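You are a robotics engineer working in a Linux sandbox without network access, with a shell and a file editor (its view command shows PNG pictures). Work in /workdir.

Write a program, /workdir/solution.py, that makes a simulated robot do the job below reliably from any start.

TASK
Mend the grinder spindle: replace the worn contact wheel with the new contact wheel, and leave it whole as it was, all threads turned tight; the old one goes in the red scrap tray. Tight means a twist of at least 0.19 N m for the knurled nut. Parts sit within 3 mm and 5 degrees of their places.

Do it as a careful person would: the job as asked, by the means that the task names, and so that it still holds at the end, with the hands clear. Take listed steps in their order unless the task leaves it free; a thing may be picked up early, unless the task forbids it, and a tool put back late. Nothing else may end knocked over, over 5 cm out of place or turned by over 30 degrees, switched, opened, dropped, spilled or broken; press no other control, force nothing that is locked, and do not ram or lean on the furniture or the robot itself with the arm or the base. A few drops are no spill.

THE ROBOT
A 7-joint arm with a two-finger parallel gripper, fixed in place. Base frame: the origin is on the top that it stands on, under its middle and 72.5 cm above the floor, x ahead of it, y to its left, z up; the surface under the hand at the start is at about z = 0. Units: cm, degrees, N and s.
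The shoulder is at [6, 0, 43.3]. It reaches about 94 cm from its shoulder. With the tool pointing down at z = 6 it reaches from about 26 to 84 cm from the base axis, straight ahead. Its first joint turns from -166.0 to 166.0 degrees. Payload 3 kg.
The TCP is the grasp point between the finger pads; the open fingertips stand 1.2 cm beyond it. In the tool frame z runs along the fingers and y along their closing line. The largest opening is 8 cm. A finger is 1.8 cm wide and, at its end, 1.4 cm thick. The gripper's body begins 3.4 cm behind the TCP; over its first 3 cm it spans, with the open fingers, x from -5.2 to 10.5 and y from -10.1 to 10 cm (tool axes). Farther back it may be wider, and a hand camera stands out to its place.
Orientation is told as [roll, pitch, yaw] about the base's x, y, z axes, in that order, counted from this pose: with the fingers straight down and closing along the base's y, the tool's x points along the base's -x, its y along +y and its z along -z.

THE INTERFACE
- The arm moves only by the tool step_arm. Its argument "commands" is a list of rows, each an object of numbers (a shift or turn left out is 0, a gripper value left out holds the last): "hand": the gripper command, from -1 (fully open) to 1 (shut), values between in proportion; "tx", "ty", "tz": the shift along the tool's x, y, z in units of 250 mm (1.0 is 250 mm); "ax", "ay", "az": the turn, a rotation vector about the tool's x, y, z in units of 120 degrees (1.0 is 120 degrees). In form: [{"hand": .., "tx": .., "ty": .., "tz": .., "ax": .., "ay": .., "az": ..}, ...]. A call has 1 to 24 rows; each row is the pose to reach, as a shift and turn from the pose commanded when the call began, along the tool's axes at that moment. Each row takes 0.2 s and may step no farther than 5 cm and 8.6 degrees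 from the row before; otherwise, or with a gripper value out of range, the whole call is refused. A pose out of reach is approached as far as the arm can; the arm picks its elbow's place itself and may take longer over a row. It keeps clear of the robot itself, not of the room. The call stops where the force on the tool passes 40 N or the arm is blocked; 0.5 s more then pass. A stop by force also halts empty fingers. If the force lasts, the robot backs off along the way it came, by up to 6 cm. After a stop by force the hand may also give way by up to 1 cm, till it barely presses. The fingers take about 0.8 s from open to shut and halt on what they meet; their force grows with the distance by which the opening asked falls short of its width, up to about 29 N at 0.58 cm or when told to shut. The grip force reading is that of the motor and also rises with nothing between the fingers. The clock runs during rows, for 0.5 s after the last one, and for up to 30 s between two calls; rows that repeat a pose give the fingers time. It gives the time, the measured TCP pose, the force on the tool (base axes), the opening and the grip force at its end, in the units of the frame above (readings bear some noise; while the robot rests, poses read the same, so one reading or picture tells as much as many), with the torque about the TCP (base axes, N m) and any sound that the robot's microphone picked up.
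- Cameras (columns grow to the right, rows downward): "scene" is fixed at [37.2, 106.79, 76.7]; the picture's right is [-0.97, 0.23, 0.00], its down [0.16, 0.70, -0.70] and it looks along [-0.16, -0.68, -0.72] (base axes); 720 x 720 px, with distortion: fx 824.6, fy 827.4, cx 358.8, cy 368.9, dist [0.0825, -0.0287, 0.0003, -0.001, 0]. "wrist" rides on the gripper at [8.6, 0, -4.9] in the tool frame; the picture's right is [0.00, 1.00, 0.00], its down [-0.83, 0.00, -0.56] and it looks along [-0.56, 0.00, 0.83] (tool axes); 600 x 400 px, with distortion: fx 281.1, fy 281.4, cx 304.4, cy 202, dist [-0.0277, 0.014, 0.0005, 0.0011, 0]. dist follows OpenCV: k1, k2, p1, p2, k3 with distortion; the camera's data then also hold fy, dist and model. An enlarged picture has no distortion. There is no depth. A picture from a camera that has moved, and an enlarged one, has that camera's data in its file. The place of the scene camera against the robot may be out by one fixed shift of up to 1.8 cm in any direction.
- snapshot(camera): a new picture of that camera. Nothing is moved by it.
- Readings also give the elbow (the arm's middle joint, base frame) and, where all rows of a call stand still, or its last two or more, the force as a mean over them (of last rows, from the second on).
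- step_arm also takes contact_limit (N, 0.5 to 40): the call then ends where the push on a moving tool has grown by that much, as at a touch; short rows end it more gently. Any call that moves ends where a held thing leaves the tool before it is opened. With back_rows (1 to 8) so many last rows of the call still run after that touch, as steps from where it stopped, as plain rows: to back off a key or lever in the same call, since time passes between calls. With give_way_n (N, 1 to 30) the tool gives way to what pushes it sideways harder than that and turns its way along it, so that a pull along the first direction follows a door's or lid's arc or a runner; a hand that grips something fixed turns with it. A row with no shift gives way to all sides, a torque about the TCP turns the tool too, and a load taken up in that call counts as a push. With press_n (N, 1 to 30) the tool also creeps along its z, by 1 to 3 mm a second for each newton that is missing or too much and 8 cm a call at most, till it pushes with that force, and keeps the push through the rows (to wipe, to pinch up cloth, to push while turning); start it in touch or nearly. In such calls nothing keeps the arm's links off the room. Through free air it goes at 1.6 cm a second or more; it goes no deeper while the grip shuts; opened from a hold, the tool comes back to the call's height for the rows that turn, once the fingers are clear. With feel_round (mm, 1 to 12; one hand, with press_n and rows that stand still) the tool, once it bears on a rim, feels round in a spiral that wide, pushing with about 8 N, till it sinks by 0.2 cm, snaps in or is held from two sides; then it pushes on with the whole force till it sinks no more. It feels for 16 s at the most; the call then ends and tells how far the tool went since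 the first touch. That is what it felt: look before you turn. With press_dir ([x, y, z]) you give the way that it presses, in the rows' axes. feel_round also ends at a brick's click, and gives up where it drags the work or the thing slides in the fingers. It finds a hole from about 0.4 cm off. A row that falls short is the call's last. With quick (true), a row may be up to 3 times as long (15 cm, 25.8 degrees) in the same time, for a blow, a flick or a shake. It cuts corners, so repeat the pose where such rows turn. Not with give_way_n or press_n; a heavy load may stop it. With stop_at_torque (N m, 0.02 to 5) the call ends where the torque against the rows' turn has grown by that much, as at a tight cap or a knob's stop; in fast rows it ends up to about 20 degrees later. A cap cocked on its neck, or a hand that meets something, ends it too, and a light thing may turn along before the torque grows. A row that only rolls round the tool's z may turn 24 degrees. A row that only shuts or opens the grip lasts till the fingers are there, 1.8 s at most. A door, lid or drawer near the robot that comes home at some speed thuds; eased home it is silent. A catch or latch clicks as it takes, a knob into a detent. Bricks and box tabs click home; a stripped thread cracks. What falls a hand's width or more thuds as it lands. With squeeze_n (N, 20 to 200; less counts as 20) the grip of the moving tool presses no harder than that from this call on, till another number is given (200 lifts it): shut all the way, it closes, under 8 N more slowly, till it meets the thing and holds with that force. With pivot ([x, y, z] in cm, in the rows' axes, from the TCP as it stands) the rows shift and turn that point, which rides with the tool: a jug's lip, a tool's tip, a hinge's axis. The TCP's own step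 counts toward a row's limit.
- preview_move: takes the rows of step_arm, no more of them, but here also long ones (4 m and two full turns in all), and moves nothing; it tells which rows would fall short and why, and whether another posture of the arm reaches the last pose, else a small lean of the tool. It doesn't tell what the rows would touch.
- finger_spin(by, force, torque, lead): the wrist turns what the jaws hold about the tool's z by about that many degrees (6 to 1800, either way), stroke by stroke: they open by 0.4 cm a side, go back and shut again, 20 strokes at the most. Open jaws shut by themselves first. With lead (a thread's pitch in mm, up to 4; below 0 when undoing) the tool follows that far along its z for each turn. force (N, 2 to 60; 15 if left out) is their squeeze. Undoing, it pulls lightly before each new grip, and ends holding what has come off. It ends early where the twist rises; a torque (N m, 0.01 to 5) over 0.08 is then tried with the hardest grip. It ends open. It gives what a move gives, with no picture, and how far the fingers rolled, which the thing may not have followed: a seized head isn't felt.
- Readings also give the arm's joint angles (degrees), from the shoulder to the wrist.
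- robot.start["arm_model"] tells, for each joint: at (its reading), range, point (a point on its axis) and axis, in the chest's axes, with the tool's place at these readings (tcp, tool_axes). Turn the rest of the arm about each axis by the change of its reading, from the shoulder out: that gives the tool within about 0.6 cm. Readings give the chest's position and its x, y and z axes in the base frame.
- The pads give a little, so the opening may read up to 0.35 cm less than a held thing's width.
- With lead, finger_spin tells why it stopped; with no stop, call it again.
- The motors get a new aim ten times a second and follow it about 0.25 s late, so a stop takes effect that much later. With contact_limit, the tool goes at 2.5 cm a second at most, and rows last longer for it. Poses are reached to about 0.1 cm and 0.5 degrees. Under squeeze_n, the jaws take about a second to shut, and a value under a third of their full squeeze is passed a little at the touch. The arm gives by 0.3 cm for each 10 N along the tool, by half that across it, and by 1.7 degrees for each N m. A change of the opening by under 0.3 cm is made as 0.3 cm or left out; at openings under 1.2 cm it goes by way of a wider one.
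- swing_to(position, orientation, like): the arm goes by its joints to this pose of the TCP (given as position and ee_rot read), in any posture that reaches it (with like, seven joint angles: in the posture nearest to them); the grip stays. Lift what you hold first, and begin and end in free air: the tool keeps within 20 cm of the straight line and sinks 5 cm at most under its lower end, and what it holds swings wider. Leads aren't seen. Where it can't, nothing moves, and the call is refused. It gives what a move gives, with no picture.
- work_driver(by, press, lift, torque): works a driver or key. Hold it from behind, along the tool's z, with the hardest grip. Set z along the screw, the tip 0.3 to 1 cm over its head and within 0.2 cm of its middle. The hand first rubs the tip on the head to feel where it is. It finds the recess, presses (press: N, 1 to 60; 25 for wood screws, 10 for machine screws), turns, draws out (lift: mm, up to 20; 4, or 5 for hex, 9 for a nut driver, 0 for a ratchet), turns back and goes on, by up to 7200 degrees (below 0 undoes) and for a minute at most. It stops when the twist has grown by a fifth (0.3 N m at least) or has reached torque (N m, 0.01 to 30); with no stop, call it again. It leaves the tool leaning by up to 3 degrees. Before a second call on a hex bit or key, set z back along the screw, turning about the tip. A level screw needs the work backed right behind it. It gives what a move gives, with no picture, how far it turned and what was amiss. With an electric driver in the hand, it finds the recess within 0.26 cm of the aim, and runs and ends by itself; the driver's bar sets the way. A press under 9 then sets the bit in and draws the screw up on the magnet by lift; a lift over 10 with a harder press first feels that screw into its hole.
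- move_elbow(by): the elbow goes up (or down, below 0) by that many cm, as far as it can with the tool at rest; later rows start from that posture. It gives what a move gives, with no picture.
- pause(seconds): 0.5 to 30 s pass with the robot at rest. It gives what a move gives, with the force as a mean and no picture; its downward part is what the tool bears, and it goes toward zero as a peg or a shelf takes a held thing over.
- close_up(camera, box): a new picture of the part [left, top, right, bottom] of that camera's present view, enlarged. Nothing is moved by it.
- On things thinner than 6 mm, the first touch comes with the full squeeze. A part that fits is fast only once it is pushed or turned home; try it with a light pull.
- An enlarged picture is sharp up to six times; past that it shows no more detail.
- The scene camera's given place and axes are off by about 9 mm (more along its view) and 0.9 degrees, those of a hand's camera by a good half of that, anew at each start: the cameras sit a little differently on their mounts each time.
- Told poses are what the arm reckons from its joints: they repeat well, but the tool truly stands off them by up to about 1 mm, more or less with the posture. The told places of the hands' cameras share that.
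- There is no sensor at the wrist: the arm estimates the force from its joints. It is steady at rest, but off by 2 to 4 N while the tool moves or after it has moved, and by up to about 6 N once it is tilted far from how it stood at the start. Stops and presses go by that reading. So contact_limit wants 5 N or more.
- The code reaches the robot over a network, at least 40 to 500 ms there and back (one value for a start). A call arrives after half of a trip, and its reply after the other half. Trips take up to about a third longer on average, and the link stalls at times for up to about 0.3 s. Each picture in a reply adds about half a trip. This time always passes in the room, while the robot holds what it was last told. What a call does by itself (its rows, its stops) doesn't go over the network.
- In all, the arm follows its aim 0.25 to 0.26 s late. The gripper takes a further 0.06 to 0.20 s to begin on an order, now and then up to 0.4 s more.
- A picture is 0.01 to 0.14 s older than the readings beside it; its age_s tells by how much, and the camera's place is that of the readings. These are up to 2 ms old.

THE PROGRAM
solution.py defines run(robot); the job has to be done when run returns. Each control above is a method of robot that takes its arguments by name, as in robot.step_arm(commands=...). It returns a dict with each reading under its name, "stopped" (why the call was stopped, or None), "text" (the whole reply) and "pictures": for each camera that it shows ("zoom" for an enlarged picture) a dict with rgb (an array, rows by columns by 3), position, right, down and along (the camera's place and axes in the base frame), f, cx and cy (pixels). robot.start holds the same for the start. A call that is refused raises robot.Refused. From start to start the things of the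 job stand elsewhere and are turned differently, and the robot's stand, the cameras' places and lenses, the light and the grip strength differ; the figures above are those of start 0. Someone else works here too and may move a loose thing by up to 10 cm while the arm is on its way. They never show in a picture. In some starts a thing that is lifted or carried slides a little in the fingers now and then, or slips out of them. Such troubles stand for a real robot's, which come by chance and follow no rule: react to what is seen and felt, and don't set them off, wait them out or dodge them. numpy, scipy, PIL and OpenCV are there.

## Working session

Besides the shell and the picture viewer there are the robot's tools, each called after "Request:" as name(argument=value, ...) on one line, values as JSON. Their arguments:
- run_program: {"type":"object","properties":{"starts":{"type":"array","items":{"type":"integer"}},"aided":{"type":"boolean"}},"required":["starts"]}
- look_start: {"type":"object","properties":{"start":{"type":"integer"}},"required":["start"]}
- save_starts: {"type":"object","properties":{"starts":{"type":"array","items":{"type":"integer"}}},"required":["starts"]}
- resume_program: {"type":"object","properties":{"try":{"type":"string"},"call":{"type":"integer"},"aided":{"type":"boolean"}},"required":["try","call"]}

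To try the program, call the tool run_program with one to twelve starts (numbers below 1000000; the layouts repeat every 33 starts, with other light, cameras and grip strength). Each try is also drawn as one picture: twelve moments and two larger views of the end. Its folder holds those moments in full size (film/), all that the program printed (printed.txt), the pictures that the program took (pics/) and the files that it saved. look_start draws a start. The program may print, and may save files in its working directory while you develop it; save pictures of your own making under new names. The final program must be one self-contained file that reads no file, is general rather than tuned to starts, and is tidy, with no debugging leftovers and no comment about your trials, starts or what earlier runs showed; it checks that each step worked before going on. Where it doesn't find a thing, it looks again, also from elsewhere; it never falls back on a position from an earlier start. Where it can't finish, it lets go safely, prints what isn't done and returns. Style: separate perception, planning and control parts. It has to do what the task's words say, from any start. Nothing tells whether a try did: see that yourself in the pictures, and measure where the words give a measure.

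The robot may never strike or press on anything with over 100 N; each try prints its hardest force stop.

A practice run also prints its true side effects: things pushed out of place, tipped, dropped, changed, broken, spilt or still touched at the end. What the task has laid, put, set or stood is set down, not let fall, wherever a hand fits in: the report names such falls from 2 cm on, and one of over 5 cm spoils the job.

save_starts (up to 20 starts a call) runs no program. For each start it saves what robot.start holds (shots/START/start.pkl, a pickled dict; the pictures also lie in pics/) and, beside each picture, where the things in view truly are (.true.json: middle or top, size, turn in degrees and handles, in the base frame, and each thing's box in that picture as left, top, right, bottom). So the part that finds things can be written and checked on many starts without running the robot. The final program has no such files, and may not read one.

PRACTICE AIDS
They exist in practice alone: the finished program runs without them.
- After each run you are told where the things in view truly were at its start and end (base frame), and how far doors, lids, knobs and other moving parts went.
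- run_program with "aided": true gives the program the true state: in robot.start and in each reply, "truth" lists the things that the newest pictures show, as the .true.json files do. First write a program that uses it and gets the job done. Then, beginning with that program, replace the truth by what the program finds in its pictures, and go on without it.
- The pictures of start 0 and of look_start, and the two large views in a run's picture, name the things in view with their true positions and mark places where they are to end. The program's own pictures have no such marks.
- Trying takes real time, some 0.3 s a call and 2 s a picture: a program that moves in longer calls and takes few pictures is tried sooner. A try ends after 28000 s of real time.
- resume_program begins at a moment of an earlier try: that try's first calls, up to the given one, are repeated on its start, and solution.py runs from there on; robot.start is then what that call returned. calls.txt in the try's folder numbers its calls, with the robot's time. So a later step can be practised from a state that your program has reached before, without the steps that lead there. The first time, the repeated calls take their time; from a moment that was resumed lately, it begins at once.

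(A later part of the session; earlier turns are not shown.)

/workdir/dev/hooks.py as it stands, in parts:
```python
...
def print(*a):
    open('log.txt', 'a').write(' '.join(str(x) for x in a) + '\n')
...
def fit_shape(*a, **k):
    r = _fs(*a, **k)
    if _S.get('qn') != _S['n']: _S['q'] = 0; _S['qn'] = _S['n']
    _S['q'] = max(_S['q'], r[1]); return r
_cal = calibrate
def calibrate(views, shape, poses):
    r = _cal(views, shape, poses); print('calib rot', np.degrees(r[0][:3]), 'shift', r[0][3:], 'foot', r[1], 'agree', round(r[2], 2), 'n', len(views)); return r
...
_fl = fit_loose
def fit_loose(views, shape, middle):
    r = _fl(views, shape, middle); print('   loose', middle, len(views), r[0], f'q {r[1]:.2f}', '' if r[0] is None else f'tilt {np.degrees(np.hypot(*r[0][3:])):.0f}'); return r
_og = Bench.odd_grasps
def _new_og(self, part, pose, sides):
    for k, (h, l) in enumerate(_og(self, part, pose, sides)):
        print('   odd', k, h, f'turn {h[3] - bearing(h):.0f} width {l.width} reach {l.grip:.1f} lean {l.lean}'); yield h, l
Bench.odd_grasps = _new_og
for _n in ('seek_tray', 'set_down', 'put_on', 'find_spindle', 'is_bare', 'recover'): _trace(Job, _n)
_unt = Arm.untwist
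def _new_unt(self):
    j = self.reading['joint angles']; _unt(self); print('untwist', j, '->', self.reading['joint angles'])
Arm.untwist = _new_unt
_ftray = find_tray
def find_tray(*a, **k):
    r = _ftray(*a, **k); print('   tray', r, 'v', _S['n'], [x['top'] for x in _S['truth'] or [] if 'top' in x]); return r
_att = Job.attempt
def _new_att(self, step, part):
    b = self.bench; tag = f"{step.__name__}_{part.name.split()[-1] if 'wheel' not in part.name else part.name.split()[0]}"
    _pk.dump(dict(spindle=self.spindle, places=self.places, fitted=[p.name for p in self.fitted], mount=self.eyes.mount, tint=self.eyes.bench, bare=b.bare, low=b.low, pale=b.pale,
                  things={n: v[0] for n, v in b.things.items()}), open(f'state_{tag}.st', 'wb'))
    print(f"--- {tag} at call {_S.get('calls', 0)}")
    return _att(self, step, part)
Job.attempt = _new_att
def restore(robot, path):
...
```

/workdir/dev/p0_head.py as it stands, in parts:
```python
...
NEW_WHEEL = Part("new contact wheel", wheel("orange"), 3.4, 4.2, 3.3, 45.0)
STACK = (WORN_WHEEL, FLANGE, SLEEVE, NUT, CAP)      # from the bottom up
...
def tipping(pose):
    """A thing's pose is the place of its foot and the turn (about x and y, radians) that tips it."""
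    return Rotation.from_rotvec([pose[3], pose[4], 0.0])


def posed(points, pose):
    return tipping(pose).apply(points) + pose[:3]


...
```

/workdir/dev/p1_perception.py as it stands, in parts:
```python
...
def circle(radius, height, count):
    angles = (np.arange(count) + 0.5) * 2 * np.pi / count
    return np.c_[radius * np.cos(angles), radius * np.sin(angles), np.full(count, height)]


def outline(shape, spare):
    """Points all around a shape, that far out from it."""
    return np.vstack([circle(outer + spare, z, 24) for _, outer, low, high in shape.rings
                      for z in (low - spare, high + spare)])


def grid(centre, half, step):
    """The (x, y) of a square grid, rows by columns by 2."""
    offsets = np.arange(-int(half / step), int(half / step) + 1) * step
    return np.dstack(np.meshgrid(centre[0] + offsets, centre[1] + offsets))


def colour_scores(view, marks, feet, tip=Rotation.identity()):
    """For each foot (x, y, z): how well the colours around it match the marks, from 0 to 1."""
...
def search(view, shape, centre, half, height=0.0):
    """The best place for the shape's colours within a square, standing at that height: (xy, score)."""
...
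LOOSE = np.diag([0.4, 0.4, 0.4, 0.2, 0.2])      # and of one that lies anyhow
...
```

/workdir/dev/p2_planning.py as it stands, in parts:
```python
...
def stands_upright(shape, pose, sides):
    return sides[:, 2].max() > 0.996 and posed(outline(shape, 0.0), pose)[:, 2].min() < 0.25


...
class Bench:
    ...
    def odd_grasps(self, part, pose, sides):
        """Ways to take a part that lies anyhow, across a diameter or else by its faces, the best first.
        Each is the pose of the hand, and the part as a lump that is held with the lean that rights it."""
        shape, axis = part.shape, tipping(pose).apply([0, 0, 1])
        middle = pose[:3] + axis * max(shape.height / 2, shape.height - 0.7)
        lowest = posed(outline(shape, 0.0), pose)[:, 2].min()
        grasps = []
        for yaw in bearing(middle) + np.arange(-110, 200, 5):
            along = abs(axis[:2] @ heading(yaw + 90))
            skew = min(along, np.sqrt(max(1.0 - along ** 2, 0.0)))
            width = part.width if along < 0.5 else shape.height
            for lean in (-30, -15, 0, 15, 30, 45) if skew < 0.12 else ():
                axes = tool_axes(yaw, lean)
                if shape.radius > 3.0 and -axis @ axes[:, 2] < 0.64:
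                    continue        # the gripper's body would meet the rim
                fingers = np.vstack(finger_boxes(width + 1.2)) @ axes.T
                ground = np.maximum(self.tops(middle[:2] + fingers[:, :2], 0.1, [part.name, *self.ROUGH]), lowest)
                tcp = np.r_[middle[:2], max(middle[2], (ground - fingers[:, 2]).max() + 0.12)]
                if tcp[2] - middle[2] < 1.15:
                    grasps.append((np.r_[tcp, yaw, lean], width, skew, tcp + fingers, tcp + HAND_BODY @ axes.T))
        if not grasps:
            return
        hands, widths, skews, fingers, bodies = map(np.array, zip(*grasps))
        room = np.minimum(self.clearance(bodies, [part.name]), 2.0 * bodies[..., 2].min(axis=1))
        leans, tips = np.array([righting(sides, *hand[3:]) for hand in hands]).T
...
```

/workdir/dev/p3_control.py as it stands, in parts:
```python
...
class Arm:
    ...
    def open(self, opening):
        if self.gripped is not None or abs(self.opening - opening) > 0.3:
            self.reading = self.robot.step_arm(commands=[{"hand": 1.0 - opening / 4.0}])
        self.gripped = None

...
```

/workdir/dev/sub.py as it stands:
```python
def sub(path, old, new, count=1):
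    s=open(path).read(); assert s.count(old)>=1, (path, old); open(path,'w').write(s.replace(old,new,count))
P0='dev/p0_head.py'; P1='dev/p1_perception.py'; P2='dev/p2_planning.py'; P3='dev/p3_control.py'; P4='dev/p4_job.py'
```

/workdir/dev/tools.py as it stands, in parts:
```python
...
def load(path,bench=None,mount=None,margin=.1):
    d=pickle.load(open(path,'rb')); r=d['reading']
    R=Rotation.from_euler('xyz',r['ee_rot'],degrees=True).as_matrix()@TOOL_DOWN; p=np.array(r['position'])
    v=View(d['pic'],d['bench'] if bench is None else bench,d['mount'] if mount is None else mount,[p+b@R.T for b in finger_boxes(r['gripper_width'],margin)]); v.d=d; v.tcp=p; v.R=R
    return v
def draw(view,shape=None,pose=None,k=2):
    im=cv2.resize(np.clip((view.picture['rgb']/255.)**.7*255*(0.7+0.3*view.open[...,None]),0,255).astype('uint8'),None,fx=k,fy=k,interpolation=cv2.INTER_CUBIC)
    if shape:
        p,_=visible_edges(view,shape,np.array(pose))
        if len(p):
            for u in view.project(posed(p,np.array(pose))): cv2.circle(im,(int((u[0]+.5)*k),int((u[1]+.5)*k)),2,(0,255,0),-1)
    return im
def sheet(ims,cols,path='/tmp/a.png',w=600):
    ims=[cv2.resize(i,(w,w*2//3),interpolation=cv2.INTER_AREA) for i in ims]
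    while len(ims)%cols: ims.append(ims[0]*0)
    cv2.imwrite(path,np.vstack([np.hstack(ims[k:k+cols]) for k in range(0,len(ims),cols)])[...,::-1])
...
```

Request:
run_program(starts=[1,4,7,11,14,17,22,26], aided=true)

```text
start 1: the program ran to its end; ended at 1147 s after 566 calls; force stops 0; side effects: none; picture: runs/045_start1/film.png
truly, at the start (base frame, cm): new contact wheel middle [3.4, 36.9, 2.0], turned -129.0 degrees; clamp flange middle [20.4, 43.3, 8.0], turned -135.0 degrees; spacer sleeve middle [20.4, 43.3, 9.3], turned -135.0 degrees; knurled nut middle [20.4, 43.3, 10.9], turned -135.0 degrees; thread cap middle [20.4, 43.3, 13.1], turned -135.0 degrees; worn contact wheel middle [20.4, 43.3, 5.4], turned -135.0 degrees; red scrap tray top [43.7, 62.4, 0.4], turned -135.0 degrees; leaflet middle [35.2, 19.9, 13.3], turned -126.0 degrees
truly, at the end (base frame, cm): new contact wheel middle [20.4, 43.3, 5.4], turned 169.0 degrees; clamp flange middle [20.4, 43.3, 8.0], turned -135.0 degrees; spacer sleeve middle [20.4, 43.3, 9.3], turned -68.0 degrees; knurled nut middle [20.4, 43.3, 10.9], turned -136.0 degrees; thread cap middle [20.4, 43.3, 13.1], turned 174.0 degrees; worn contact wheel middle [43.4, 62.0, 2.4], turned -47.0 degrees; red scrap tray top [43.7, 62.4, 0.4], turned -135.0 degrees; leaflet middle [35.2, 19.9, 13.3], turned -126.0 degrees; red scrap tray middle [43.7, 62.4, 1.5], turned -135.0 degrees
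DROP ('spacer sleeve', 'remove') r 9.1 -> r 9.0 z 0.7 tilt 0
DROP ('spacer sleeve', 'install') r 8.7 -> r 8.8 z 0.7 tilt 0
DROP ('thread cap', 'install') r 6.3 -> r 6.2 z 6.9 tilt 0
LEFT 0 []

start 4: the program ran to its end; ended at 1080 s after 467 calls; force stops 0; side effects: none; picture: runs/045_start4/film.png
truly, at the start (base frame, cm): new contact wheel middle [16.3, 22.4, 2.0], turned -104.0 degrees; clamp flange middle [27.4, 36.2, 8.0], turned -135.0 degrees; spacer sleeve middle [27.4, 36.2, 9.3], turned -135.0 degrees; knurled nut middle [27.4, 36.2, 10.9], turned -135.0 degrees; thread cap middle [27.4, 36.2, 13.1], turned -135.0 degrees; worn contact wheel middle [27.4, 36.2, 5.4], turned -135.0 degrees; red scrap tray top [50.7, 55.3, 0.4], turned -135.0 degrees
truly, at the end (base frame, cm): new contact wheel middle [27.4, 36.2, 5.4], turned -70.0 degrees; clamp flange middle [27.4, 36.2, 8.0], turned 105.0 degrees; spacer sleeve middle [27.4, 36.3, 9.3], turned -88.0 degrees; knurled nut middle [27.4, 36.2, 10.9], turned 44.0 degrees; thread cap middle [27.4, 36.2, 13.1], turned -169.0 degrees; worn contact wheel middle [50.6, 55.3, 2.4], turned -44.0 degrees; red scrap tray top [50.7, 55.3, 0.4], turned -135.0 degrees; leaflet middle [53.7, 19.9, 13.3], turned -138.0 degrees; red scrap tray middle [50.7, 55.3, 1.5], turned -135.0 degrees
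DROP ('thread cap', 'remove') r 9.0 -> r 8.9 z 1.0 tilt 0
DROP ('clamp flange', 'remove') r 8.4 -> r 13.4 z 0.6 tilt 180
DROP ('spacer sleeve', 'install') r 6.7 -> r 14.7 z 0.7 tilt 0
LEFT 0 []

start 7: the program ran to its end; ended at 2023 s after 811 calls; force stops 0; side effects: none; picture: runs/045_start7/film.png
truly, at the start (base frame, cm): new contact wheel middle [19.1, -18.5, 2.0], turned 75.0 degrees; clamp flange middle [11.2, -35.0, 8.0], turned 90.0 degrees; spacer sleeve middle [11.2, -35.0, 9.3], turned 90.0 degrees; knurled nut middle [11.2, -35.0, 10.9], turned 90.0 degrees; thread cap middle [11.2, -35.0, 13.1], turned 90.0 degrees; worn contact wheel middle [11.2, -35.0, 5.4], turned 90.0 degrees; red scrap tray top [8.2, -65.0, 0.4], turned 90.0 degrees; red scrap tray middle [8.2, -65.0, 1.5], turned 90.0 degrees; leaflet middle [-19.3, -42.8, 13.3], turned 88.0 degrees
truly, at the end (base frame, cm): new contact wheel middle [11.2, -35.0, 5.4], turned 84.0 degrees; clamp flange middle [11.2, -35.0, 8.0], turned 88.0 degrees; spacer sleeve middle [11.2, -35.0, 9.3], turned -39.0 degrees; knurled nut middle [11.2, -35.0, 10.9], turned -154.0 degrees; thread cap middle [11.2, -35.0, 13.1], turned 90.0 degrees; worn contact wheel middle [8.0, -65.0, 2.4], turned -177.0 degrees; red scrap tray top [8.2, -65.0, 0.4], turned 90.0 degrees; leaflet middle [-19.3, -42.8, 13.3], turned 88.0 degrees; red scrap tray middle [8.2, -65.0, 1.5], turned 90.0 degrees
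DROP ('knurled nut', 'remove') r 7.1 -> r 13.1 z 0.8 tilt 180
DROP ('spacer sleeve', 'remove') r 1.2 -> r 15.3 z 0.7 tilt 180
DROP ('new contact wheel', 'install') r 11.5 -> r 11.7 z 2.4 tilt 4
DROP ('spacer sleeve', 'install') r 5.1 -> r 5.0 z 6.6 tilt 180
DROP ('knurled nut', 'install') r 5.9 -> r 5.8 z 6.7 tilt 180
LEFT 0 []

start 11: the program ran to its end; ended at 391 s after 125 calls; force stops 0; side effects: none; picture: runs/045_start11/film.png
truly, at the start (base frame, cm): new contact wheel middle [37.9, 2.9, 2.0], turned -13.0 degrees; clamp flange middle [46.8, -16.8, 8.0], turned 135.0 degrees; spacer sleeve middle [46.8, -16.8, 9.3], turned 135.0 degrees; knurled nut middle [46.8, -16.8, 10.9], turned 135.0 degrees; thread cap middle [46.8, -16.8, 13.1], turned 135.0 degrees; worn contact wheel middle [46.8, -16.8, 5.4], turned 135.0 degrees; red scrap tray top [65.9, -40.2, 0.4], turned 135.0 degrees
truly, at the end (base frame, cm): new contact wheel middle [37.9, 2.9, 2.0], turned -13.0 degrees; clamp flange middle [46.8, -16.8, 8.0], turned 135.0 degrees; spacer sleeve middle [50.0, -16.8, 5.6], turned 90.0 degrees; knurled nut middle [56.8, -0.8, 0.8], turned -46.0 degrees; thread cap middle [60.7, -8.8, 1.0], turned 148.0 degrees; worn contact wheel middle [46.8, -16.8, 5.4], turned 135.0 degrees; red scrap tray top [65.9, -40.2, 0.4], turned 135.0 degrees; leaflet middle [21.0, -33.1, 13.3], turned 140.0 degrees; red scrap tray middle [65.9, -40.2, 1.5], turned 135.0 degrees
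DROP ('spacer sleeve', 'remove') r 4.7 -> r 3.1 z 5.6 tilt 90
LEFT 8 ['Stopped: the spacer sleeve lies where the hand cannot take it. Not done: remove the spacer sleeve, remove the ']

start 14: the program ran to its end; ended at 1328 s after 688 calls; force stops 0; side effects: none; picture: runs/045_start14/film.png
truly, at the start (base frame, cm): new contact wheel middle [22.0, 13.3, 2.0], turned -163.0 degrees; clamp flange middle [41.6, 22.1, 8.0], turned -135.0 degrees; spacer sleeve middle [41.6, 22.1, 9.3], turned -135.0 degrees; knurled nut middle [41.6, 22.1, 10.9], turned -135.0 degrees; thread cap middle [41.6, 22.1, 13.1], turned -135.0 degrees; worn contact wheel middle [41.6, 22.1, 5.4], turned -135.0 degrees; red scrap tray top [64.9, 41.2, 0.4], turned -135.0 degrees
truly, at the end (base frame, cm): new contact wheel middle [41.6, 22.0, 5.4], turned -53.0 degrees; clamp flange middle [41.5, 22.1, 8.0], turned -36.0 degrees; spacer sleeve middle [41.5, 22.1, 9.3], turned -164.0 degrees; knurled nut middle [41.6, 22.1, 10.9], turned 70.0 degrees; thread cap middle [41.6, 22.1, 13.1], turned -135.0 degrees; worn contact wheel middle [64.8, 41.1, 2.4], turned -73.0 degrees; red scrap tray top [64.9, 41.2, 0.4], turned -135.0 degrees; leaflet middle [55.4, 0.8, 13.3], turned -139.0 degrees; red scrap tray middle [64.9, 41.2, 1.5], turned -135.0 degrees
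DROP ('knurled nut', 'remove') r 9.0 -> r 8.8 z 0.8 tilt 0
DROP ('clamp flange', 'remove') r 8.0 -> r 11.0 z 0.6 tilt 180
DROP ('worn contact wheel', 'scrap') r 11.9 -> r 11.9 z 2.4 tilt 4
DROP ('new contact wheel', 'install') r 8.7 -> r 9.2 z 3.7 tilt 16
DROP ('clamp flange', 'install') r 9.4 -> r 9.6 z 1.0 tilt 171
DROP ('knurled nut', 'install') r 9.1 -> r 9.0 z 0.8 tilt 0
LEFT 0 []

start 17: the program ran to its end; ended at 1029 s after 510 calls; force stops 1, the hardest at 40 N; side effects: none; picture: runs/045_start17/film.png
truly, at the start (base frame, cm): new contact wheel middle [28.0, 6.1, 2.0], turned 169.0 degrees; clamp flange middle [36.2, -13.3, 8.0], turned 135.0 degrees; spacer sleeve middle [36.2, -13.3, 9.3], turned 135.0 degrees; knurled nut middle [36.2, -13.3, 10.9], turned 135.0 degrees; thread cap middle [36.2, -13.3, 13.1], turned 135.0 degrees; worn contact wheel middle [36.2, -13.3, 5.4], turned 135.0 degrees; red scrap tray top [55.3, -36.6, 0.4], turned 135.0 degrees
truly, at the end (base frame, cm): new contact wheel middle [36.2, -13.3, 5.4], turned 113.0 degrees; clamp flange middle [36.2, -13.3, 8.0], turned 121.0 degrees; spacer sleeve middle [36.2, -13.3, 9.3], turned 51.0 degrees; knurled nut middle [36.2, -13.3, 10.9], turned 138.0 degrees; thread cap middle [36.2, -13.3, 13.1], turned 98.0 degrees; worn contact wheel middle [55.2, -36.5, 2.4], turned -148.0 degrees; red scrap tray top [55.3, -36.6, 0.4], turned 135.0 degrees; red scrap tray middle [55.3, -36.6, 1.5], turned 135.0 degrees; leaflet middle [19.5, -47.6, 13.3], turned 128.0 degrees
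DROP ('thread cap', 'remove') r 5.5 -> r 5.5 z 6.9 tilt 0
DROP ('spacer sleeve', 'remove') r 5.9 -> r 6.0 z 6.6 tilt 0
DROP ('clamp flange', 'remove') r 3.1 -> r 3.6 z 7.4 tilt 23
LEFT 0 []

start 22: the program ran to its end; ended at 1091 s after 557 calls; force stops 0; side effects: none; picture: runs/045_start22/film.png
truly, at the start (base frame, cm): new contact wheel middle [26.4, 8.0, 2.0], turned -118.0 degrees; clamp flange middle [34.5, 29.1, 8.0], turned -135.0 degrees; spacer sleeve middle [34.5, 29.1, 9.3], turned -135.0 degrees; knurled nut middle [34.5, 29.1, 10.9], turned -135.0 degrees; thread cap middle [34.5, 29.1, 13.1], turned -135.0 degrees; worn contact wheel middle [34.5, 29.1, 5.4], turned -135.0 degrees; red scrap tray top [57.8, 48.2, 0.4], turned -135.0 degrees; leaflet middle [60.7, 6.7, 13.3], turned -147.0 degrees; red scrap tray middle [57.8, 48.2, 1.5], turned -135.0 degrees
truly, at the end (base frame, cm): new contact wheel middle [34.5, 29.1, 5.4], turned -164.0 degrees; clamp flange middle [34.5, 29.1, 8.0], turned 173.0 degrees; spacer sleeve middle [34.5, 29.2, 9.3], turned -134.0 degrees; knurled nut middle [34.5, 29.1, 10.9], turned -90.0 degrees; thread cap middle [34.5, 29.1, 13.1], turned -135.0 degrees; worn contact wheel middle [58.1, 48.2, 2.4], turned -38.0 degrees; red scrap tray top [57.8, 48.2, 0.4], turned -135.0 degrees; leaflet middle [60.7, 6.7, 13.3], turned -147.0 degrees; red scrap tray middle [57.8, 48.2, 1.5], turned -135.0 degrees
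DROP ('knurled nut', 'remove') r 3.9 -> r 4.4 z 7.9 tilt 44
DROP ('clamp flange', 'install') r 9.2 -> r 9.3 z 1.0 tilt 9
DROP ('knurled nut', 'install') r 8.7 -> r 8.4 z 0.8 tilt 0
LEFT 0 []

start 26: the program ran to its end; ended at 956 s after 499 calls; force stops 0; side effects: wheel worn was dropped, not set down; picture: runs/045_start26/film.png
truly, at the start (base frame, cm): new contact wheel middle [28.9, 4.1, 2.0], turned -113.0 degrees; clamp flange middle [41.6, 22.1, 8.0], turned -135.0 degrees; spacer sleeve middle [41.6, 22.1, 9.3], turned -135.0 degrees; knurled nut middle [41.6, 22.1, 10.9], turned -135.0 degrees; thread cap middle [41.6, 22.1, 13.1], turned -135.0 degrees; worn contact wheel middle [41.6, 22.1, 5.4], turned -135.0 degrees; red scrap tray top [64.9, 41.2, 0.4], turned -135.0 degrees; leaflet middle [68.7, 5.5, 13.3], turned -132.0 degrees
truly, at the end (base frame, cm): seat ring middle [41.6, 22.1, 2.9], turned -135.0 degrees; new contact wheel middle [43.6, -12.0, 2.0], turned -91.0 degrees; clamp flange middle [37.6, 46.0, 0.6], turned -101.0 degrees; spacer sleeve middle [23.5, 32.2, 0.7], turned -105.0 degrees; knurled nut middle [31.5, 38.0, 0.8], turned -99.0 degrees; thread cap middle [41.6, 38.1, 1.0], turned -120.0 degrees; worn contact wheel middle [45.5, 25.5, 6.7], turned -103.0 degrees; red scrap tray top [64.9, 41.2, 0.4], turned -135.0 degrees; leaflet middle [68.7, 5.5, 13.3], turned -132.0 degrees
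DROP ('worn contact wheel', 'scrap') r 4.0 -> r 5.2 z 6.7 tilt 63
LEFT 6 ['Stopped: there is no room on the bench for the worn contact wheel. Not done: scrap the worn contact wheel, ins']
```

```bash
cd /workdir && sed -n '/DROP/,$p' runs/045_start26/log.txt | cut -c1-220 | head -50; echo; grep -B3 -A3 "step_arm" runs/045_start17/log.txt | cut -c1-220 | head -30; grep -h -E "^[a-z].*: " runs/045_start*/log.txt | sort | uniq -c | cut -c1-150
```

```text
DROP ('worn contact wheel', 'scrap') r 4.0 -> r 5.2 z 6.7 tilt 63
worn contact wheel: it slipped out of the fingers
 408.1 height_on_spindle(worn contact wheel) -> None @[41.61 22.15 17.83] w6.38 q0.22 v24 TRUE [45.5, 25.5] z-1.6 tilt 63
 432.4 look_round(worn contact wheel,[47.13 27.12  0.  ]) -> (.,.,.) @[47.09 27.11 17.78] w7.98 q0.22 v28
   loose [47.13 27.12  2.  ] 3 [46.14 25.41  7.23  0.12  1.72] q 0.14 tilt 99
 466.6 look_round(worn contact wheel,[48.13 24.62  0.  ]) -> (.,.,.) @[48.15 24.64 17.71] w7.98 q0.26 v32
   loose [48.13 24.62  2.  ] 3 [45.07 27.22  3.97  0.26  0.39] q 0.09 tilt 27
 466.6 look_round(worn contact wheel,[60.13  2.62  0.  ]) -> () @[48.15 24.64 17.71] w7.98 q0.24 v32
 496.2 look_round(worn contact wheel,[46.13 29.62  0.  ]) -> (.,.,.) @[46.13 29.59 17.77] w7.98 q0.24 v36
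   loose [46.13 29.62  2.  ] 3 [46.23 28.48  3.25  0.48  0.1 ] q 0.09 tilt 28
 527.5 look_round(worn contact wheel,[29.63  4.12  4.  ]) -> (.,.,.) @[36.04  5.22 17.82] w7.98 q0.24 v39
   loose [29.63  4.12  6.  ] 3 [28.95  4.16 -0.08  0.    0.  ] q 0.97 tilt 0
 527.5 locate(worn contact wheel) -> [28.95  4.16 -0.08  0.    0.  ] @[36.04  5.22 17.82] w7.98 q0.97 v39 TRUE [45.5, 25.5] z-1.6 tilt 63
   odd 0 [28.96  4.16  3.87 10.26  0.  ] turn 0 width 4.2 reach 7.6 lean 0.0
 545.4 grasp_loose(worn contact wheel,[28.96  4.16 -3.74]) -> None @[28.89  4.15  3.89] w4.17 q0.97 v39
 554.2 is_bare([ 37.61 -11.89],9.00) -> True @[ 37.6  -11.87  10.3 ] w4.17 q0.97 v40
 554.2 held_pose(worn contact wheel) -> ([ 0.   0.  -1.3],90.00) @[ 37.6  -11.87  10.3 ] w4.17 q0.97 v40 TRUE [45.5, 25.5] z-1.6 tilt 63
   [touch [37.61, -11.99, 3.88] F[0.5, -0.1, -2.8] ]
 566.5 set_down(worn contact wheel,0.00) -> [ 37.61 -11.99] @[ 37.58 -11.93  17.81] w5.38 q0.97 v40
 566.5 park(worn contact wheel) -> [ 37.61 -11.99] @[ 37.58 -11.93  17.81] w5.38 q0.97 v40
untwist [-98.4, -47.7, 113.0, 91.4, 33.3, 99.6, -24.2] -> [33.1, 23.2, -1.6, 88.8, 0.6, 98.0, -0.5]
 601.0 look_round(worn contact wheel,[ 38.11 -12.49   0.  ]) -> (.,.,.) @[ 38.1  -12.47  17.79] w7.98 q0.97 v45
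   loose [ 38.11 -12.49   2.  ] 3 [ 37.7  -12.    -0.06   0.    -0.  ] q 0.83 tilt 0
 601.0 locate(worn contact wheel) -> [ 37.7  -12.    -0.06   0.    -0.  ] @[ 38.1  -12.47  17.79] w7.98 q0.83 v45 TRUE [45.5, 25.5] z-1.6 tilt 63
 601.0 recover(worn contact wheel) -> None @[ 38.1  -12.47  17.79] w7.98 q0.83 v45
   tray [64.86 41.11] v 46 [[64.9, 41.2, 0.4]]
 610.0 seek_tray() -> [64.86 41.11] @[51.98 31.69 33.98] w7.98 q0.83 v46
 619.8 measure(worn contact wheel,[ 37.7 -12. ]) !! it does not stand where it was
worn contact wheel: it does not stand where it was
 649.5 look_round(worn contact wheel,[ 37.2 -12.5   0. ]) -> (.,.,.) @[ 37.21 -12.53  17.76] w7.98 q0.87 v51
   loose [ 37.2 -12.5   2. ] 3 [ 37.7  -11.98  -0.05   0.    -0.  ] q 0.85 tilt 0
 649.5 locate(worn contact wheel) -> [ 37.7  -11.98  -0.05   0.    -0.  ] @[ 37.21 -12.53  17.76] w7.98 q0.85 v51 TRUE [45.5, 25.5] z-1.6 tilt 63
 649.5 recover(worn contact wheel) -> None @[ 37.21 -12.53  17.76] w7.98 q0.85 v51
untwist [-114.7, -32.3, 139.0, 93.2, 16.2, 92.4, -11.8] -> [33.0, 23.1, -1.4, 89.1, 0.4, 97.7, -0.5]
   tray [64.86 41.11] v 53 [[64.9, 41.2, 0.4]]
 667.2 seek_tray() -> [64.86 41.11] @[52.21 31.72 34.06] w7.98 q0.85 v53
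 676.7 measure(worn contact wheel,[ 37.7  -11.98]) !! it does not stand where it was
worn contact wheel: it does not stand where it was
 705.6 look_round(worn contact wheel,[ 37.2  -12.48   0.  ]) -> (.,.,.) @[ 37.21 -12.5   17.76] w7.98 q0.92 v58
   loose [ 37.2  -12.48   2.  ] 3 [ 37.69 -11.98  -0.05   0.    -0.  ] q 0.89 tilt 0
 705.6 locate(worn contact wheel) -> [ 37.69 -11.98  -0.05   0.    -0.  ] @[ 37.21 -12.5   17.76] w7.98 q0.89 v58 TRUE [45.5, 25.5] z-1.6 tilt 63
   odd 0 [ 37.69 -11.98   3.25 -20.71   0.  ] turn 0 width 4.2 reach 7.3 lean 0.0
 721.4 grasp_loose(worn contact wheel,[ 37.69 -11.98  -4.04]) -> None @[ 37.66 -12.04   3.26] w4.17 q0.89 v58
 728.5 is_bare([ 43.61 -11.89],9.00) -> True @[ 43.6  -11.91   9.98] w4.17 q0.89 v59
 728.5 held_pose(worn contact wheel) -> ([ 0.   0.  -1.3],90.00) @[ 43.6  -11.91   9.98] w4.17 q0.89 v59 TRUE [45.5, 25.5] z-1.6 tilt 63
   [touch [43.67, -11.96, 3.22] F[-0.4, -0.1, -2.0] ]
 741.3 set_down(worn contact wheel,0.00) -> [ 43.67 -11.96] @[ 43.53 -11.9   17.85] w5.38 q0.89 v59
 741.3 park(worn contact wheel) -> [ 43.67 -11.96] @[ 43.53 -11.9   17.85] w5.38 q0.89 v59
 768.6 look_round(worn contact wheel,[53.67 28.04  0.  ]) -> (.,.,.) @[53.65 28.02 17.78] w7.98 q0.89 v63
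   loose [53.67 28.04  2.  ] 3 None q 0.00 

  24.1 seek_tray((.,.,.,.,.)) -> [ 54.45 -35.73] @[ 35.7  -13.36  18.52] w8.0 q0.91 v9
--- remove_cap at call 19
  26.1 height_on_spindle(thread cap) -> 12.04 @[ 36.19 -13.22  17.81] w8.0 q0.94 v10 TRUE [36.2, -13.3] z12.1 tilt 0
   [step_arm 33.8 [36.18, -13.21, 15.47] F[0.1, -0.6, 0.4] w2.3 roll None  ['heard: pop']]
DROP ('thread cap', 'remove') r 5.5 -> r 5.5 z 6.9 tilt 0
  40.4 park(thread cap) !! it slipped out of the fingers
thread cap: it slipped out of the fingers
--
 787.6 measure(knurled nut,[54.28 -9.23]) -> [54.25 -9.18] @[54.31 -9.23  6.5 ] w7.97 q0.96 v67 TRUE [54.2, -9.3] z0.0 tilt 0
 795.4 grasp_loose(knurled nut,[54.25 -9.18  0.  ]) -> None @[54.17 -9.15  1.41] w4.06 q0.96 v67
 803.9 held_pose(knurled nut) -> ([ 0.07  0.01 -1.46],0.21) @[ 36.19 -13.26  15.28] w4.06 q0.89 v68 TRUE [36.3, -13.3] z13.8 tilt 0
   [step_arm 810.9 [36.16, -13.25, 12.54] F[1.5, -0.2, -1.7] w4.06 roll None stopped in row 6: the force on the tool passed its limit at 40 N (the  ]
 810.9 put_on(knurled nut) -> None @[ 36.16 -13.25  12.54] w4.06 q0.89 v68
   [finger_spin 972.6 [36.26, -13.28, 11.37] F[0.3, -1.4, 1.7] w6.14 roll 185.0 the twist at the wrist rose to the torque asked for ]
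   [finger_spin 985.1 [36.29, -13.3, 11.36] F[-0.2, 0.1, 1.6] w6.18 roll 2.0 the twist at the wrist rose to the torque asked for ]
      5 clamp flange: it slipped out of the fingers
      1 knurled nut: it did not take its thread that way up
      6 knurled nut: it slipped out of the fingers
      3 new contact wheel: it slipped out of the fingers
      2 new contact wheel: the arm did not get there (stopped in row 7: the force on the tool changed by as much as was asked; the commanded pose now 
     10 spacer sleeve: it slipped out of the fingers
      3 thread cap: it slipped out of the fingers
      4 worn contact wheel: it does not stand where it was
      2 worn contact wheel: it slipped out of the fingers
```

View /workdir/runs/045_start26/film.png

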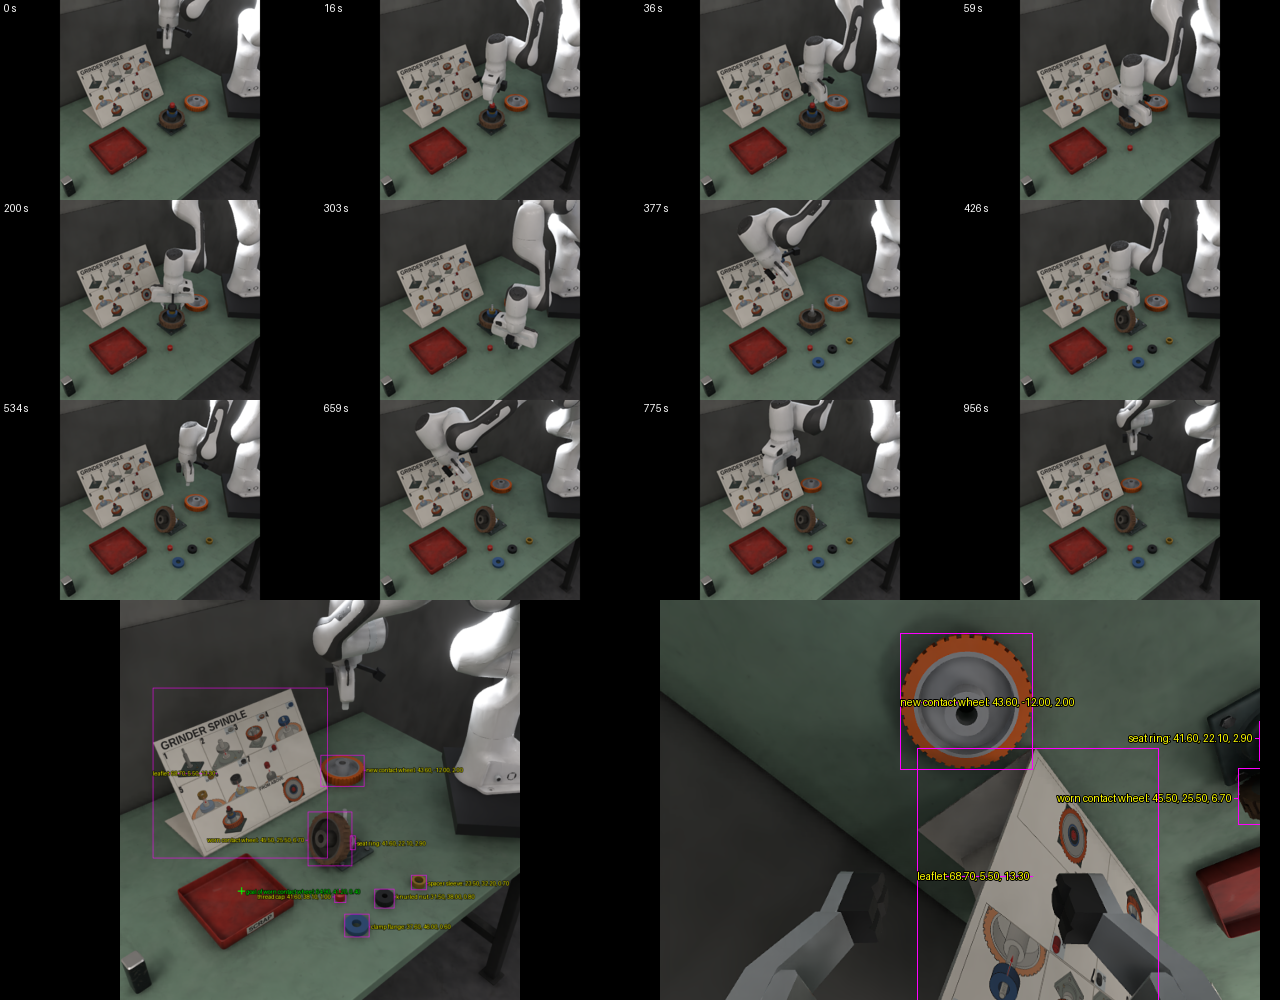

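```bash
cd /workdir && ls /tmp/proto*.py; cat > /tmp/t1.py <<'EOF'
exec(open('/workdir/dev/tools.py').read())
import re,time
parts={p.name:p for p in (*STACK,NEW_WHEEL)}
cases=[]
for d in sorted(glob.glob('/workdir/runs/04[45]_start*')+glob.glob('/workdir/runs/038_start*')):
    L=open(d+'/log.txt').read().split('\n')
    for i,l in enumerate(L):
        m=re.search(r'look_round\((.*?),\[(.*?)\]\) -> \(([.,]+)\).* v(\d+)',l)
        if m and 'loose' in L[i+1]:
            n=m.group(3).count('.'); v=int(m.group(4))
            q=float(re.search(r' q (\S+)',L[i+1]).group(1))
            pm=re.search(r'\] \d \[(.*?)\]',L[i+1])
            cases.append((d,parts[m.group(1)],np.array(m.group(2).split(),float),list(range(v-n+1,v+1)),q,None if not pm else np.array(pm.group(1).split(),float)))
pickle.dump([(d,p.name,f,v,q,ps) for d,p,f,v,q,ps in cases],open('/tmp/cases.pkl','wb'))
for d,p,foot,vs,q,pose in cases:
    if q<0.55: continue
    views=[load(f'{d}/v{k:03d}.pkl') for k in vs]
    c=np.mean([colour_scores(v,p.shape.marks,pose[None,:3],tipping(pose))[0] for v in views])
    cp=np.mean([colour_scores(v,[m for m in p.shape.marks if m[3]>0],pose[None,:3],tipping(pose))[0] for v in views])
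    if cp<0.7 or 'wheel' in p.name: print(d[-11:],p.name,vs,q,f'colour {c:.2f} pos {cp:.2f} tilt {np.degrees(np.hypot(*pose[3:])):.0f}')
print(len(cases))
EOF
python3 /tmp/t1.py
```

```text
/tmp/proto.py
/tmp/proto2.py
/tmp/proto3.py
/tmp/proto4.py
/tmp/proto5.py
/038_start7 new contact wheel [38, 39, 40] 0.98 colour 1.00 pos 1.00 tilt 0
044_start14 knurled nut [49, 50, 51] 0.96 colour 0.38 pos 0.65 tilt 90
/044_start7 knurled nut [46, 47, 48] 0.94 colour 0.41 pos 0.68 tilt 90
/045_start1 new contact wheel [36, 37, 38] 0.96 colour 1.00 pos 1.00 tilt 0
045_start11 spacer sleeve [21, 22, 23] 0.94 colour 0.36 pos 0.65 tilt 91
045_start14 worn contact wheel [36, 37, 38] 0.99 colour 0.98 pos 1.00 tilt 4
045_start14 new contact wheel [46, 47, 48] 0.85 colour 1.00 pos 1.00 tilt 16
045_start14 new contact wheel [52, 53, 54] 0.89 colour 1.00 pos 1.00 tilt 1
045_start17 new contact wheel [54, 55, 56] 0.91 colour 1.00 pos 1.00 tilt 0
045_start26 worn contact wheel [37, 38, 39] 0.97 colour 0.00 pos 0.00 tilt 0
045_start26 worn contact wheel [43, 44, 45] 0.83 colour 0.00 pos 0.00 tilt 0
045_start26 worn contact wheel [49, 50, 51] 0.85 colour 0.00 pos 0.00 tilt 0
045_start26 worn contact wheel [56, 57, 58] 0.89 colour 0.00 pos 0.00 tilt 0
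045_start26 worn contact wheel [65, 66, 67] 0.89 colour 0.00 pos 0.00 tilt 0
045_start26 worn contact wheel [72, 73, 74] 0.91 colour 0.00 pos 0.00 tilt 0
045_start26 worn contact wheel [84, 85, 86] 0.91 colour 0.00 pos 0.00 tilt 0
/045_start7 new contact wheel [35, 36, 37] 0.99 colour 1.00 pos 1.00 tilt 4
/045_start7 new contact wheel [40, 41, 42] 0.99 colour 1.00 pos 1.00 tilt 4
/045_start7 new contact wheel [46, 47, 48] 0.99 colour 1.00 pos 1.00 tilt 0
/045_start7 knurled nut [94, 95, 96] 0.92 colour 0.39 pos 0.68 tilt 90
165
```

```bash
cd /workdir && cat > /tmp/e6.py <<'EOF'
exec(open('dev/sub.py').read())
s=open(P1).read(); a=s.index("def fit_loose"); b=s.index("def calibrate")
s=s[:a]+'''def fit_loose(views, shape, middle):
    """The pose of a shape that lies any way up with its middle near a place, and how well it fits."""
    def colours(feet, tip):
        return np.mean([colour_scores(view, shape.marks, feet, tip) for view in views], axis=0)

    scatter = np.random.default_rng(0).normal(0.0, (1.0, 1.0, 1.5), (400, 3))
    best = (None, 0.0)
    for tilt, count in ((0, 1), (178, 1), (90, 16), (30, 8), (60, 12), (135, 8)):
        for turn in circle(np.radians(tilt), 0.0, count):
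            tip = Rotation.from_rotvec(turn)
            foot = middle - tip.apply([0, 0, shape.height / 2])
            for spread in (max(1.2, shape.radius / 2), 0.5, 0.2):
                feet = foot + spread * scatter
                foot = feet[np.argsort(-colours(feet, tip))[:8]].mean(axis=0)
            pose, quality = fit_shape(views, shape, [*foot, *turn[:2]], LOOSE, reach=0.5)
            if quality > best[1] and lowest(shape, pose) > -0.25 and colours(pose[None, :3], tipping(pose))[0] > 0.2:
                best = (pose, quality)
        if best[1] > 0.8 and tilt:
            break
    return best


'''+s[b:]
s=s.replace('''def grid(centre''','''def lowest(shape, pose):
    return posed(outline(shape, 0.0), pose)[:, 2].min()


def grid(centre''')
open(P1,'w').write(s)
sub(P2,"posed(outline(shape, 0.0), pose)[:, 2].min() < 0.25","lowest(shape, pose) < 0.25")
sub(P2,"        lowest = posed(outline(shape, 0.0), pose)[:, 2].min()\n","        floor = lowest(shape, pose)\n")
sub(P2,"*self.ROUGH]), lowest)","*self.ROUGH]), floor)")
EOF
python3 /tmp/e6.py; cat > /tmp/t2.py <<'EOF'
exec(open('/workdir/dev/tools.py').read())
import time
parts={p.name:p for p in (*STACK,NEW_WHEEL)}
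ims=[]
for d,n,foot,vs,q,pose in pickle.load(open('/tmp/cases.pkl','rb')):
    p=parts[n]
    if 'wheel' not in n or ('26' in d and vs[0]>38): continue
    views=[load(f'{d}/v{k:03d}.pkl') for k in vs]
    t=time.time(); r,q2=fit_loose(views,p.shape,foot+[0,0,p.shape.height/2])
    print(d[-11:],n,vs,q,'->',round(q2,2),r,None if r is None else round(np.degrees(np.hypot(*r[3:]))),round(time.time()-t,1))
    if '26' in d and vs[0]<31: ims+=[draw(v,p.shape if r is not None else None,r) for v in views]
sheet(ims,3)
EOF
python3 /tmp/t2.py
```

```text
/038_start7 new contact wheel [38, 39, 40] 0.98 -> 0.98 [ 10.01  -22.047  -0.012   0.     -0.001] 0 0.2
/045_start1 new contact wheel [36, 37, 38] 0.96 -> 0.96 [ 3.229 36.857 -0.061  0.001 -0.002] 0 0.1
045_start14 worn contact wheel [36, 37, 38] 0.99 -> 0.99 [50.535 29.489  0.306 -0.051  0.045] 4 0.1
045_start14 new contact wheel [46, 47, 48] 0.85 -> 0.86 [33.62  18.549  1.612  0.11  -0.247] 15 0.2
045_start14 new contact wheel [52, 53, 54] 0.89 -> 0.89 [41.908 52.282 -0.117 -0.007 -0.002] 0 0.1
045_start17 new contact wheel [54, 55, 56] 0.91 -> 0.91 [22.131 10.486 -0.056 -0.001 -0.   ] 0 0.1
045_start26 worn contact wheel [26, 27, 28] 0.14 -> 0.86 [44.201 24.396  5.776 -0.701  0.858] 63 4.9
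045_start26 worn contact wheel [30, 31, 32] 0.09 -> 0.84 [44.189 24.429  5.776 -0.701  0.856] 63 4.8
045_start26 worn contact wheel [34, 35, 36] 0.09 -> 0.88 [44.207 24.411  5.772 -0.7    0.856] 63 4.7
045_start26 worn contact wheel [37, 38, 39] 0.97 -> 0.0 None None 4.8
/045_start7 new contact wheel [35, 36, 37] 0.99 -> 0.99 [ 16.149 -24.511   0.406  -0.069  -0.   ] 4 0.2
/045_start7 new contact wheel [40, 41, 42] 0.99 -> 0.99 [ 16.168 -24.589   0.407  -0.069   0.   ] 4 0.2
/045_start7 new contact wheel [46, 47, 48] 0.99 -> 0.99 [ 33.249 -23.147  -0.038   0.001   0.   ] 0 0.1
```

View /tmp/a.png

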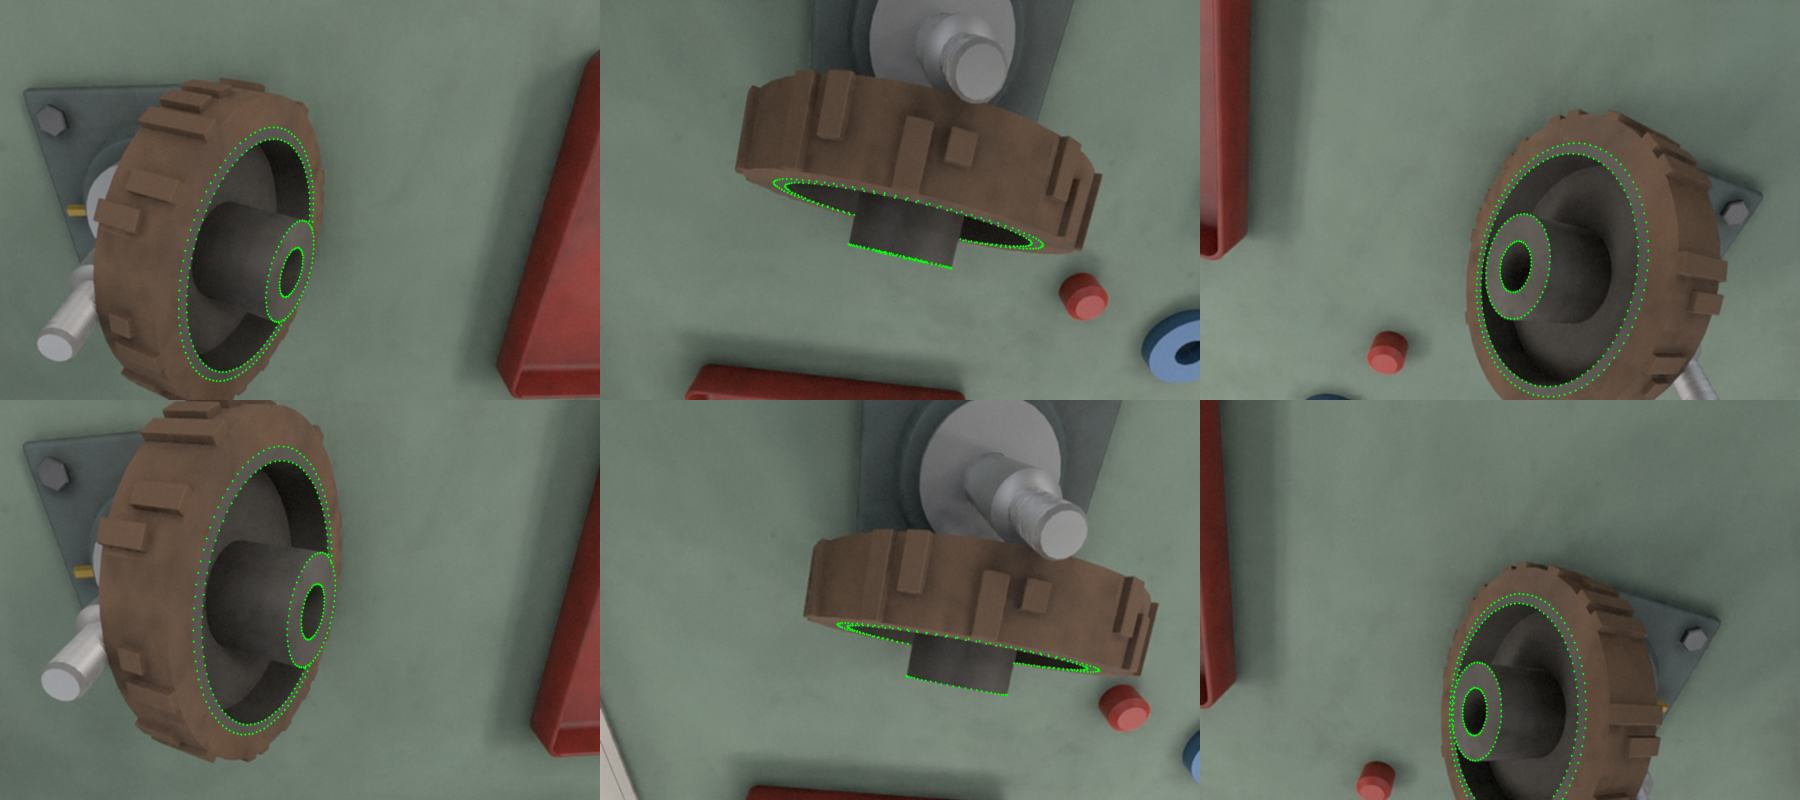

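```bash
cd /workdir && grep -l "new contact wheel: the arm" runs/045*/log.txt; sed -n '/--- install_new/,/--- install_flange/p' runs/045_start7/log.txt | cut -c1-200 | head -50
```

```text
runs/045_start17/log.txt
runs/045_start7/log.txt
--- install_new at call 185
 515.2 measure(new contact wheel,[ 19.17 -18.54]) -> [ 19.05 -18.51] @[ 19.1  -18.56  12.77] w8.0 q1.00 v33 TRUE [19.1, -18.5] z0.0 tilt 0
 524.2 grasp_loose(new contact wheel,[ 19.05 -18.51   0.  ]) -> None @[ 19.11 -18.53   3.31] w4.12 q1.00 v33
DROP ('new contact wheel', 'install') r 11.5 -> r 11.7 z 2.4 tilt 4
 534.0 put_on(new contact wheel) !! it slipped out of the fingers
new contact wheel: it slipped out of the fingers
 566.2 look_round(new contact wheel,[ 16.15 -24.08   0.  ]) -> (.,.,.) @[ 18.57 -29.81  17.82] w8.0 q1.00 v37
   loose [ 16.15 -24.08   2.  ] 3 [ 16.15 -24.51   0.41  -0.07  -0.  ] q 0.99 tilt 4
 566.2 locate(new contact wheel) -> [ 16.15 -24.51   0.41  -0.07  -0.  ] @[ 18.57 -29.81  17.82] w8.0 q0.99 v37 TRUE [16.1, -24.4] z-0.1 tilt 4
 566.2 recover(new contact wheel) -> None @[ 18.57 -29.81  17.82] w8.0 q0.99 v37
 572.2 measure(new contact wheel,[ 16.15 -24.51]) -> [ 16.11 -24.47] @[ 16.14 -24.47  12.81] w8.0 q0.73 v38 TRUE [16.1, -24.4] z-0.1 tilt 4
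   [touch [16.03, -24.48, 3.92] F[-3.2, -0.8, -0.7] ]
 579.6 grasp_loose(new contact wheel,[ 16.11 -24.47   0.  ]) !! the arm did not get there (stopped in row 7: the force on the tool changed by as much as was asked; the commanded pose now lies on the r
new contact wheel: the arm did not get there (stopped in row 7: the force on the tool changed by as much as was asked; the commanded pose now lies on the row's line, as far along as the tool got)
 607.8 look_round(new contact wheel,[ 16.11 -24.47   0.  ]) -> (.,.,.) @[ 18.33 -29.88  17.77] w8.0 q0.73 v42
   loose [ 16.11 -24.47   2.  ] 3 [ 16.17 -24.59   0.41  -0.07   0.  ] q 0.99 tilt 4
 607.8 locate(new contact wheel) -> [ 16.17 -24.59   0.41  -0.07   0.  ] @[ 18.33 -29.88  17.77] w8.0 q0.99 v42 TRUE [16.1, -24.4] z-0.1 tilt 4
   odd 0 [  16.17  -24.36    3.7  -102.34    0.  ] turn -35 width 4.2 reach 7.3 lean 0.0
 634.4 grasp_loose(new contact wheel,[ 16.17 -24.36  -3.59]) -> None @[ 17.33 -22.05   4.37] w4.09 q0.99 v42
 644.9 is_bare([ 33.17 -23.04],9.00) -> True @[ 33.19 -23.01  10.02] w4.09 q0.99 v43
 644.9 held_pose(new contact wheel) -> ([ 0.   0.  -1.3],90.00) @[ 33.19 -23.01  10.02] w4.09 q0.99 v43 TRUE [33.3, -23.1] z6.1 tilt 4
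   [touch [33.13, -23.04, 3.6] F[0.0, -1.6, -4.0] ]
 658.9 set_down(new contact wheel,0.00) -> [ 33.13 -23.04] @[ 33.13 -23.03  17.78] w5.39 q0.99 v43
 658.9 park(new contact wheel) -> [ 33.13 -23.04] @[ 33.13 -23.03  17.78] w5.39 q0.99 v43
untwist [-36.4, 40.3, -58.0, 92.9, 26.2, 95.6, -19.5] -> [-79.8, 23.4, -2.2, 88.7, 0.8, 98.2, -0.7]
 692.2 look_round(new contact wheel,[ 33.13 -23.04   0.  ]) -> (.,.,.) @[ 33.14 -23.04  17.81] w7.97 q0.99 v48
   loose [ 33.13 -23.04   2.  ] 3 [ 33.25 -23.15  -0.04   0.     0.  ] q 0.99 tilt 0
 692.2 locate(new contact wheel) -> [ 33.25 -23.15  -0.04   0.     0.  ] @[ 33.14 -23.04  17.81] w7.97 q0.99 v48 TRUE [33.2, -23.1] z0.0 tilt 0
 692.2 recover(new contact wheel) -> None @[ 33.14 -23.04  17.81] w7.97 q0.99 v48
untwist [-130.1, 46.2, 64.5, 91.2, -31.2, 98.9, 22.8] -> [-79.9, 23.3, -2.0, 88.7, 0.5, 98.2, -0.4]
 717.2 measure(new contact wheel,[ 33.25 -23.15]) -> [ 33.22 -23.16] @[ 33.23 -23.11  12.76] w7.97 q0.99 v50 TRUE [33.2, -23.1] z0.0 tilt 0
 726.4 grasp_loose(new contact wheel,[ 33.22 -23.16   0.  ]) -> None @[ 33.14 -23.1    3.26] w4.06 q0.99 v50
 736.3 held_pose(new contact wheel) -> ([ 0.01 -0.15 -3.22],-0.10) @[ 11.12 -35.03  17.21] w4.06 q0.99 v51 TRUE [11.2, -35.1] z14.0 tilt 0
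   [touch [11.13, -34.9, 6.65] F[0.7, -2.1, -3.2] ]
 748.6 put_on(new contact wheel) -> None @[ 11.13 -34.9    6.65] w4.06 q0.99 v51
 755.2 height_on_spindle(new contact wheel) -> 3.37 @[ 11.2  -35.02  17.79] w6.38 q0.98 v52 TRUE [11.2, -35.0] z3.4 tilt 0
--- install_flange at call 326
```

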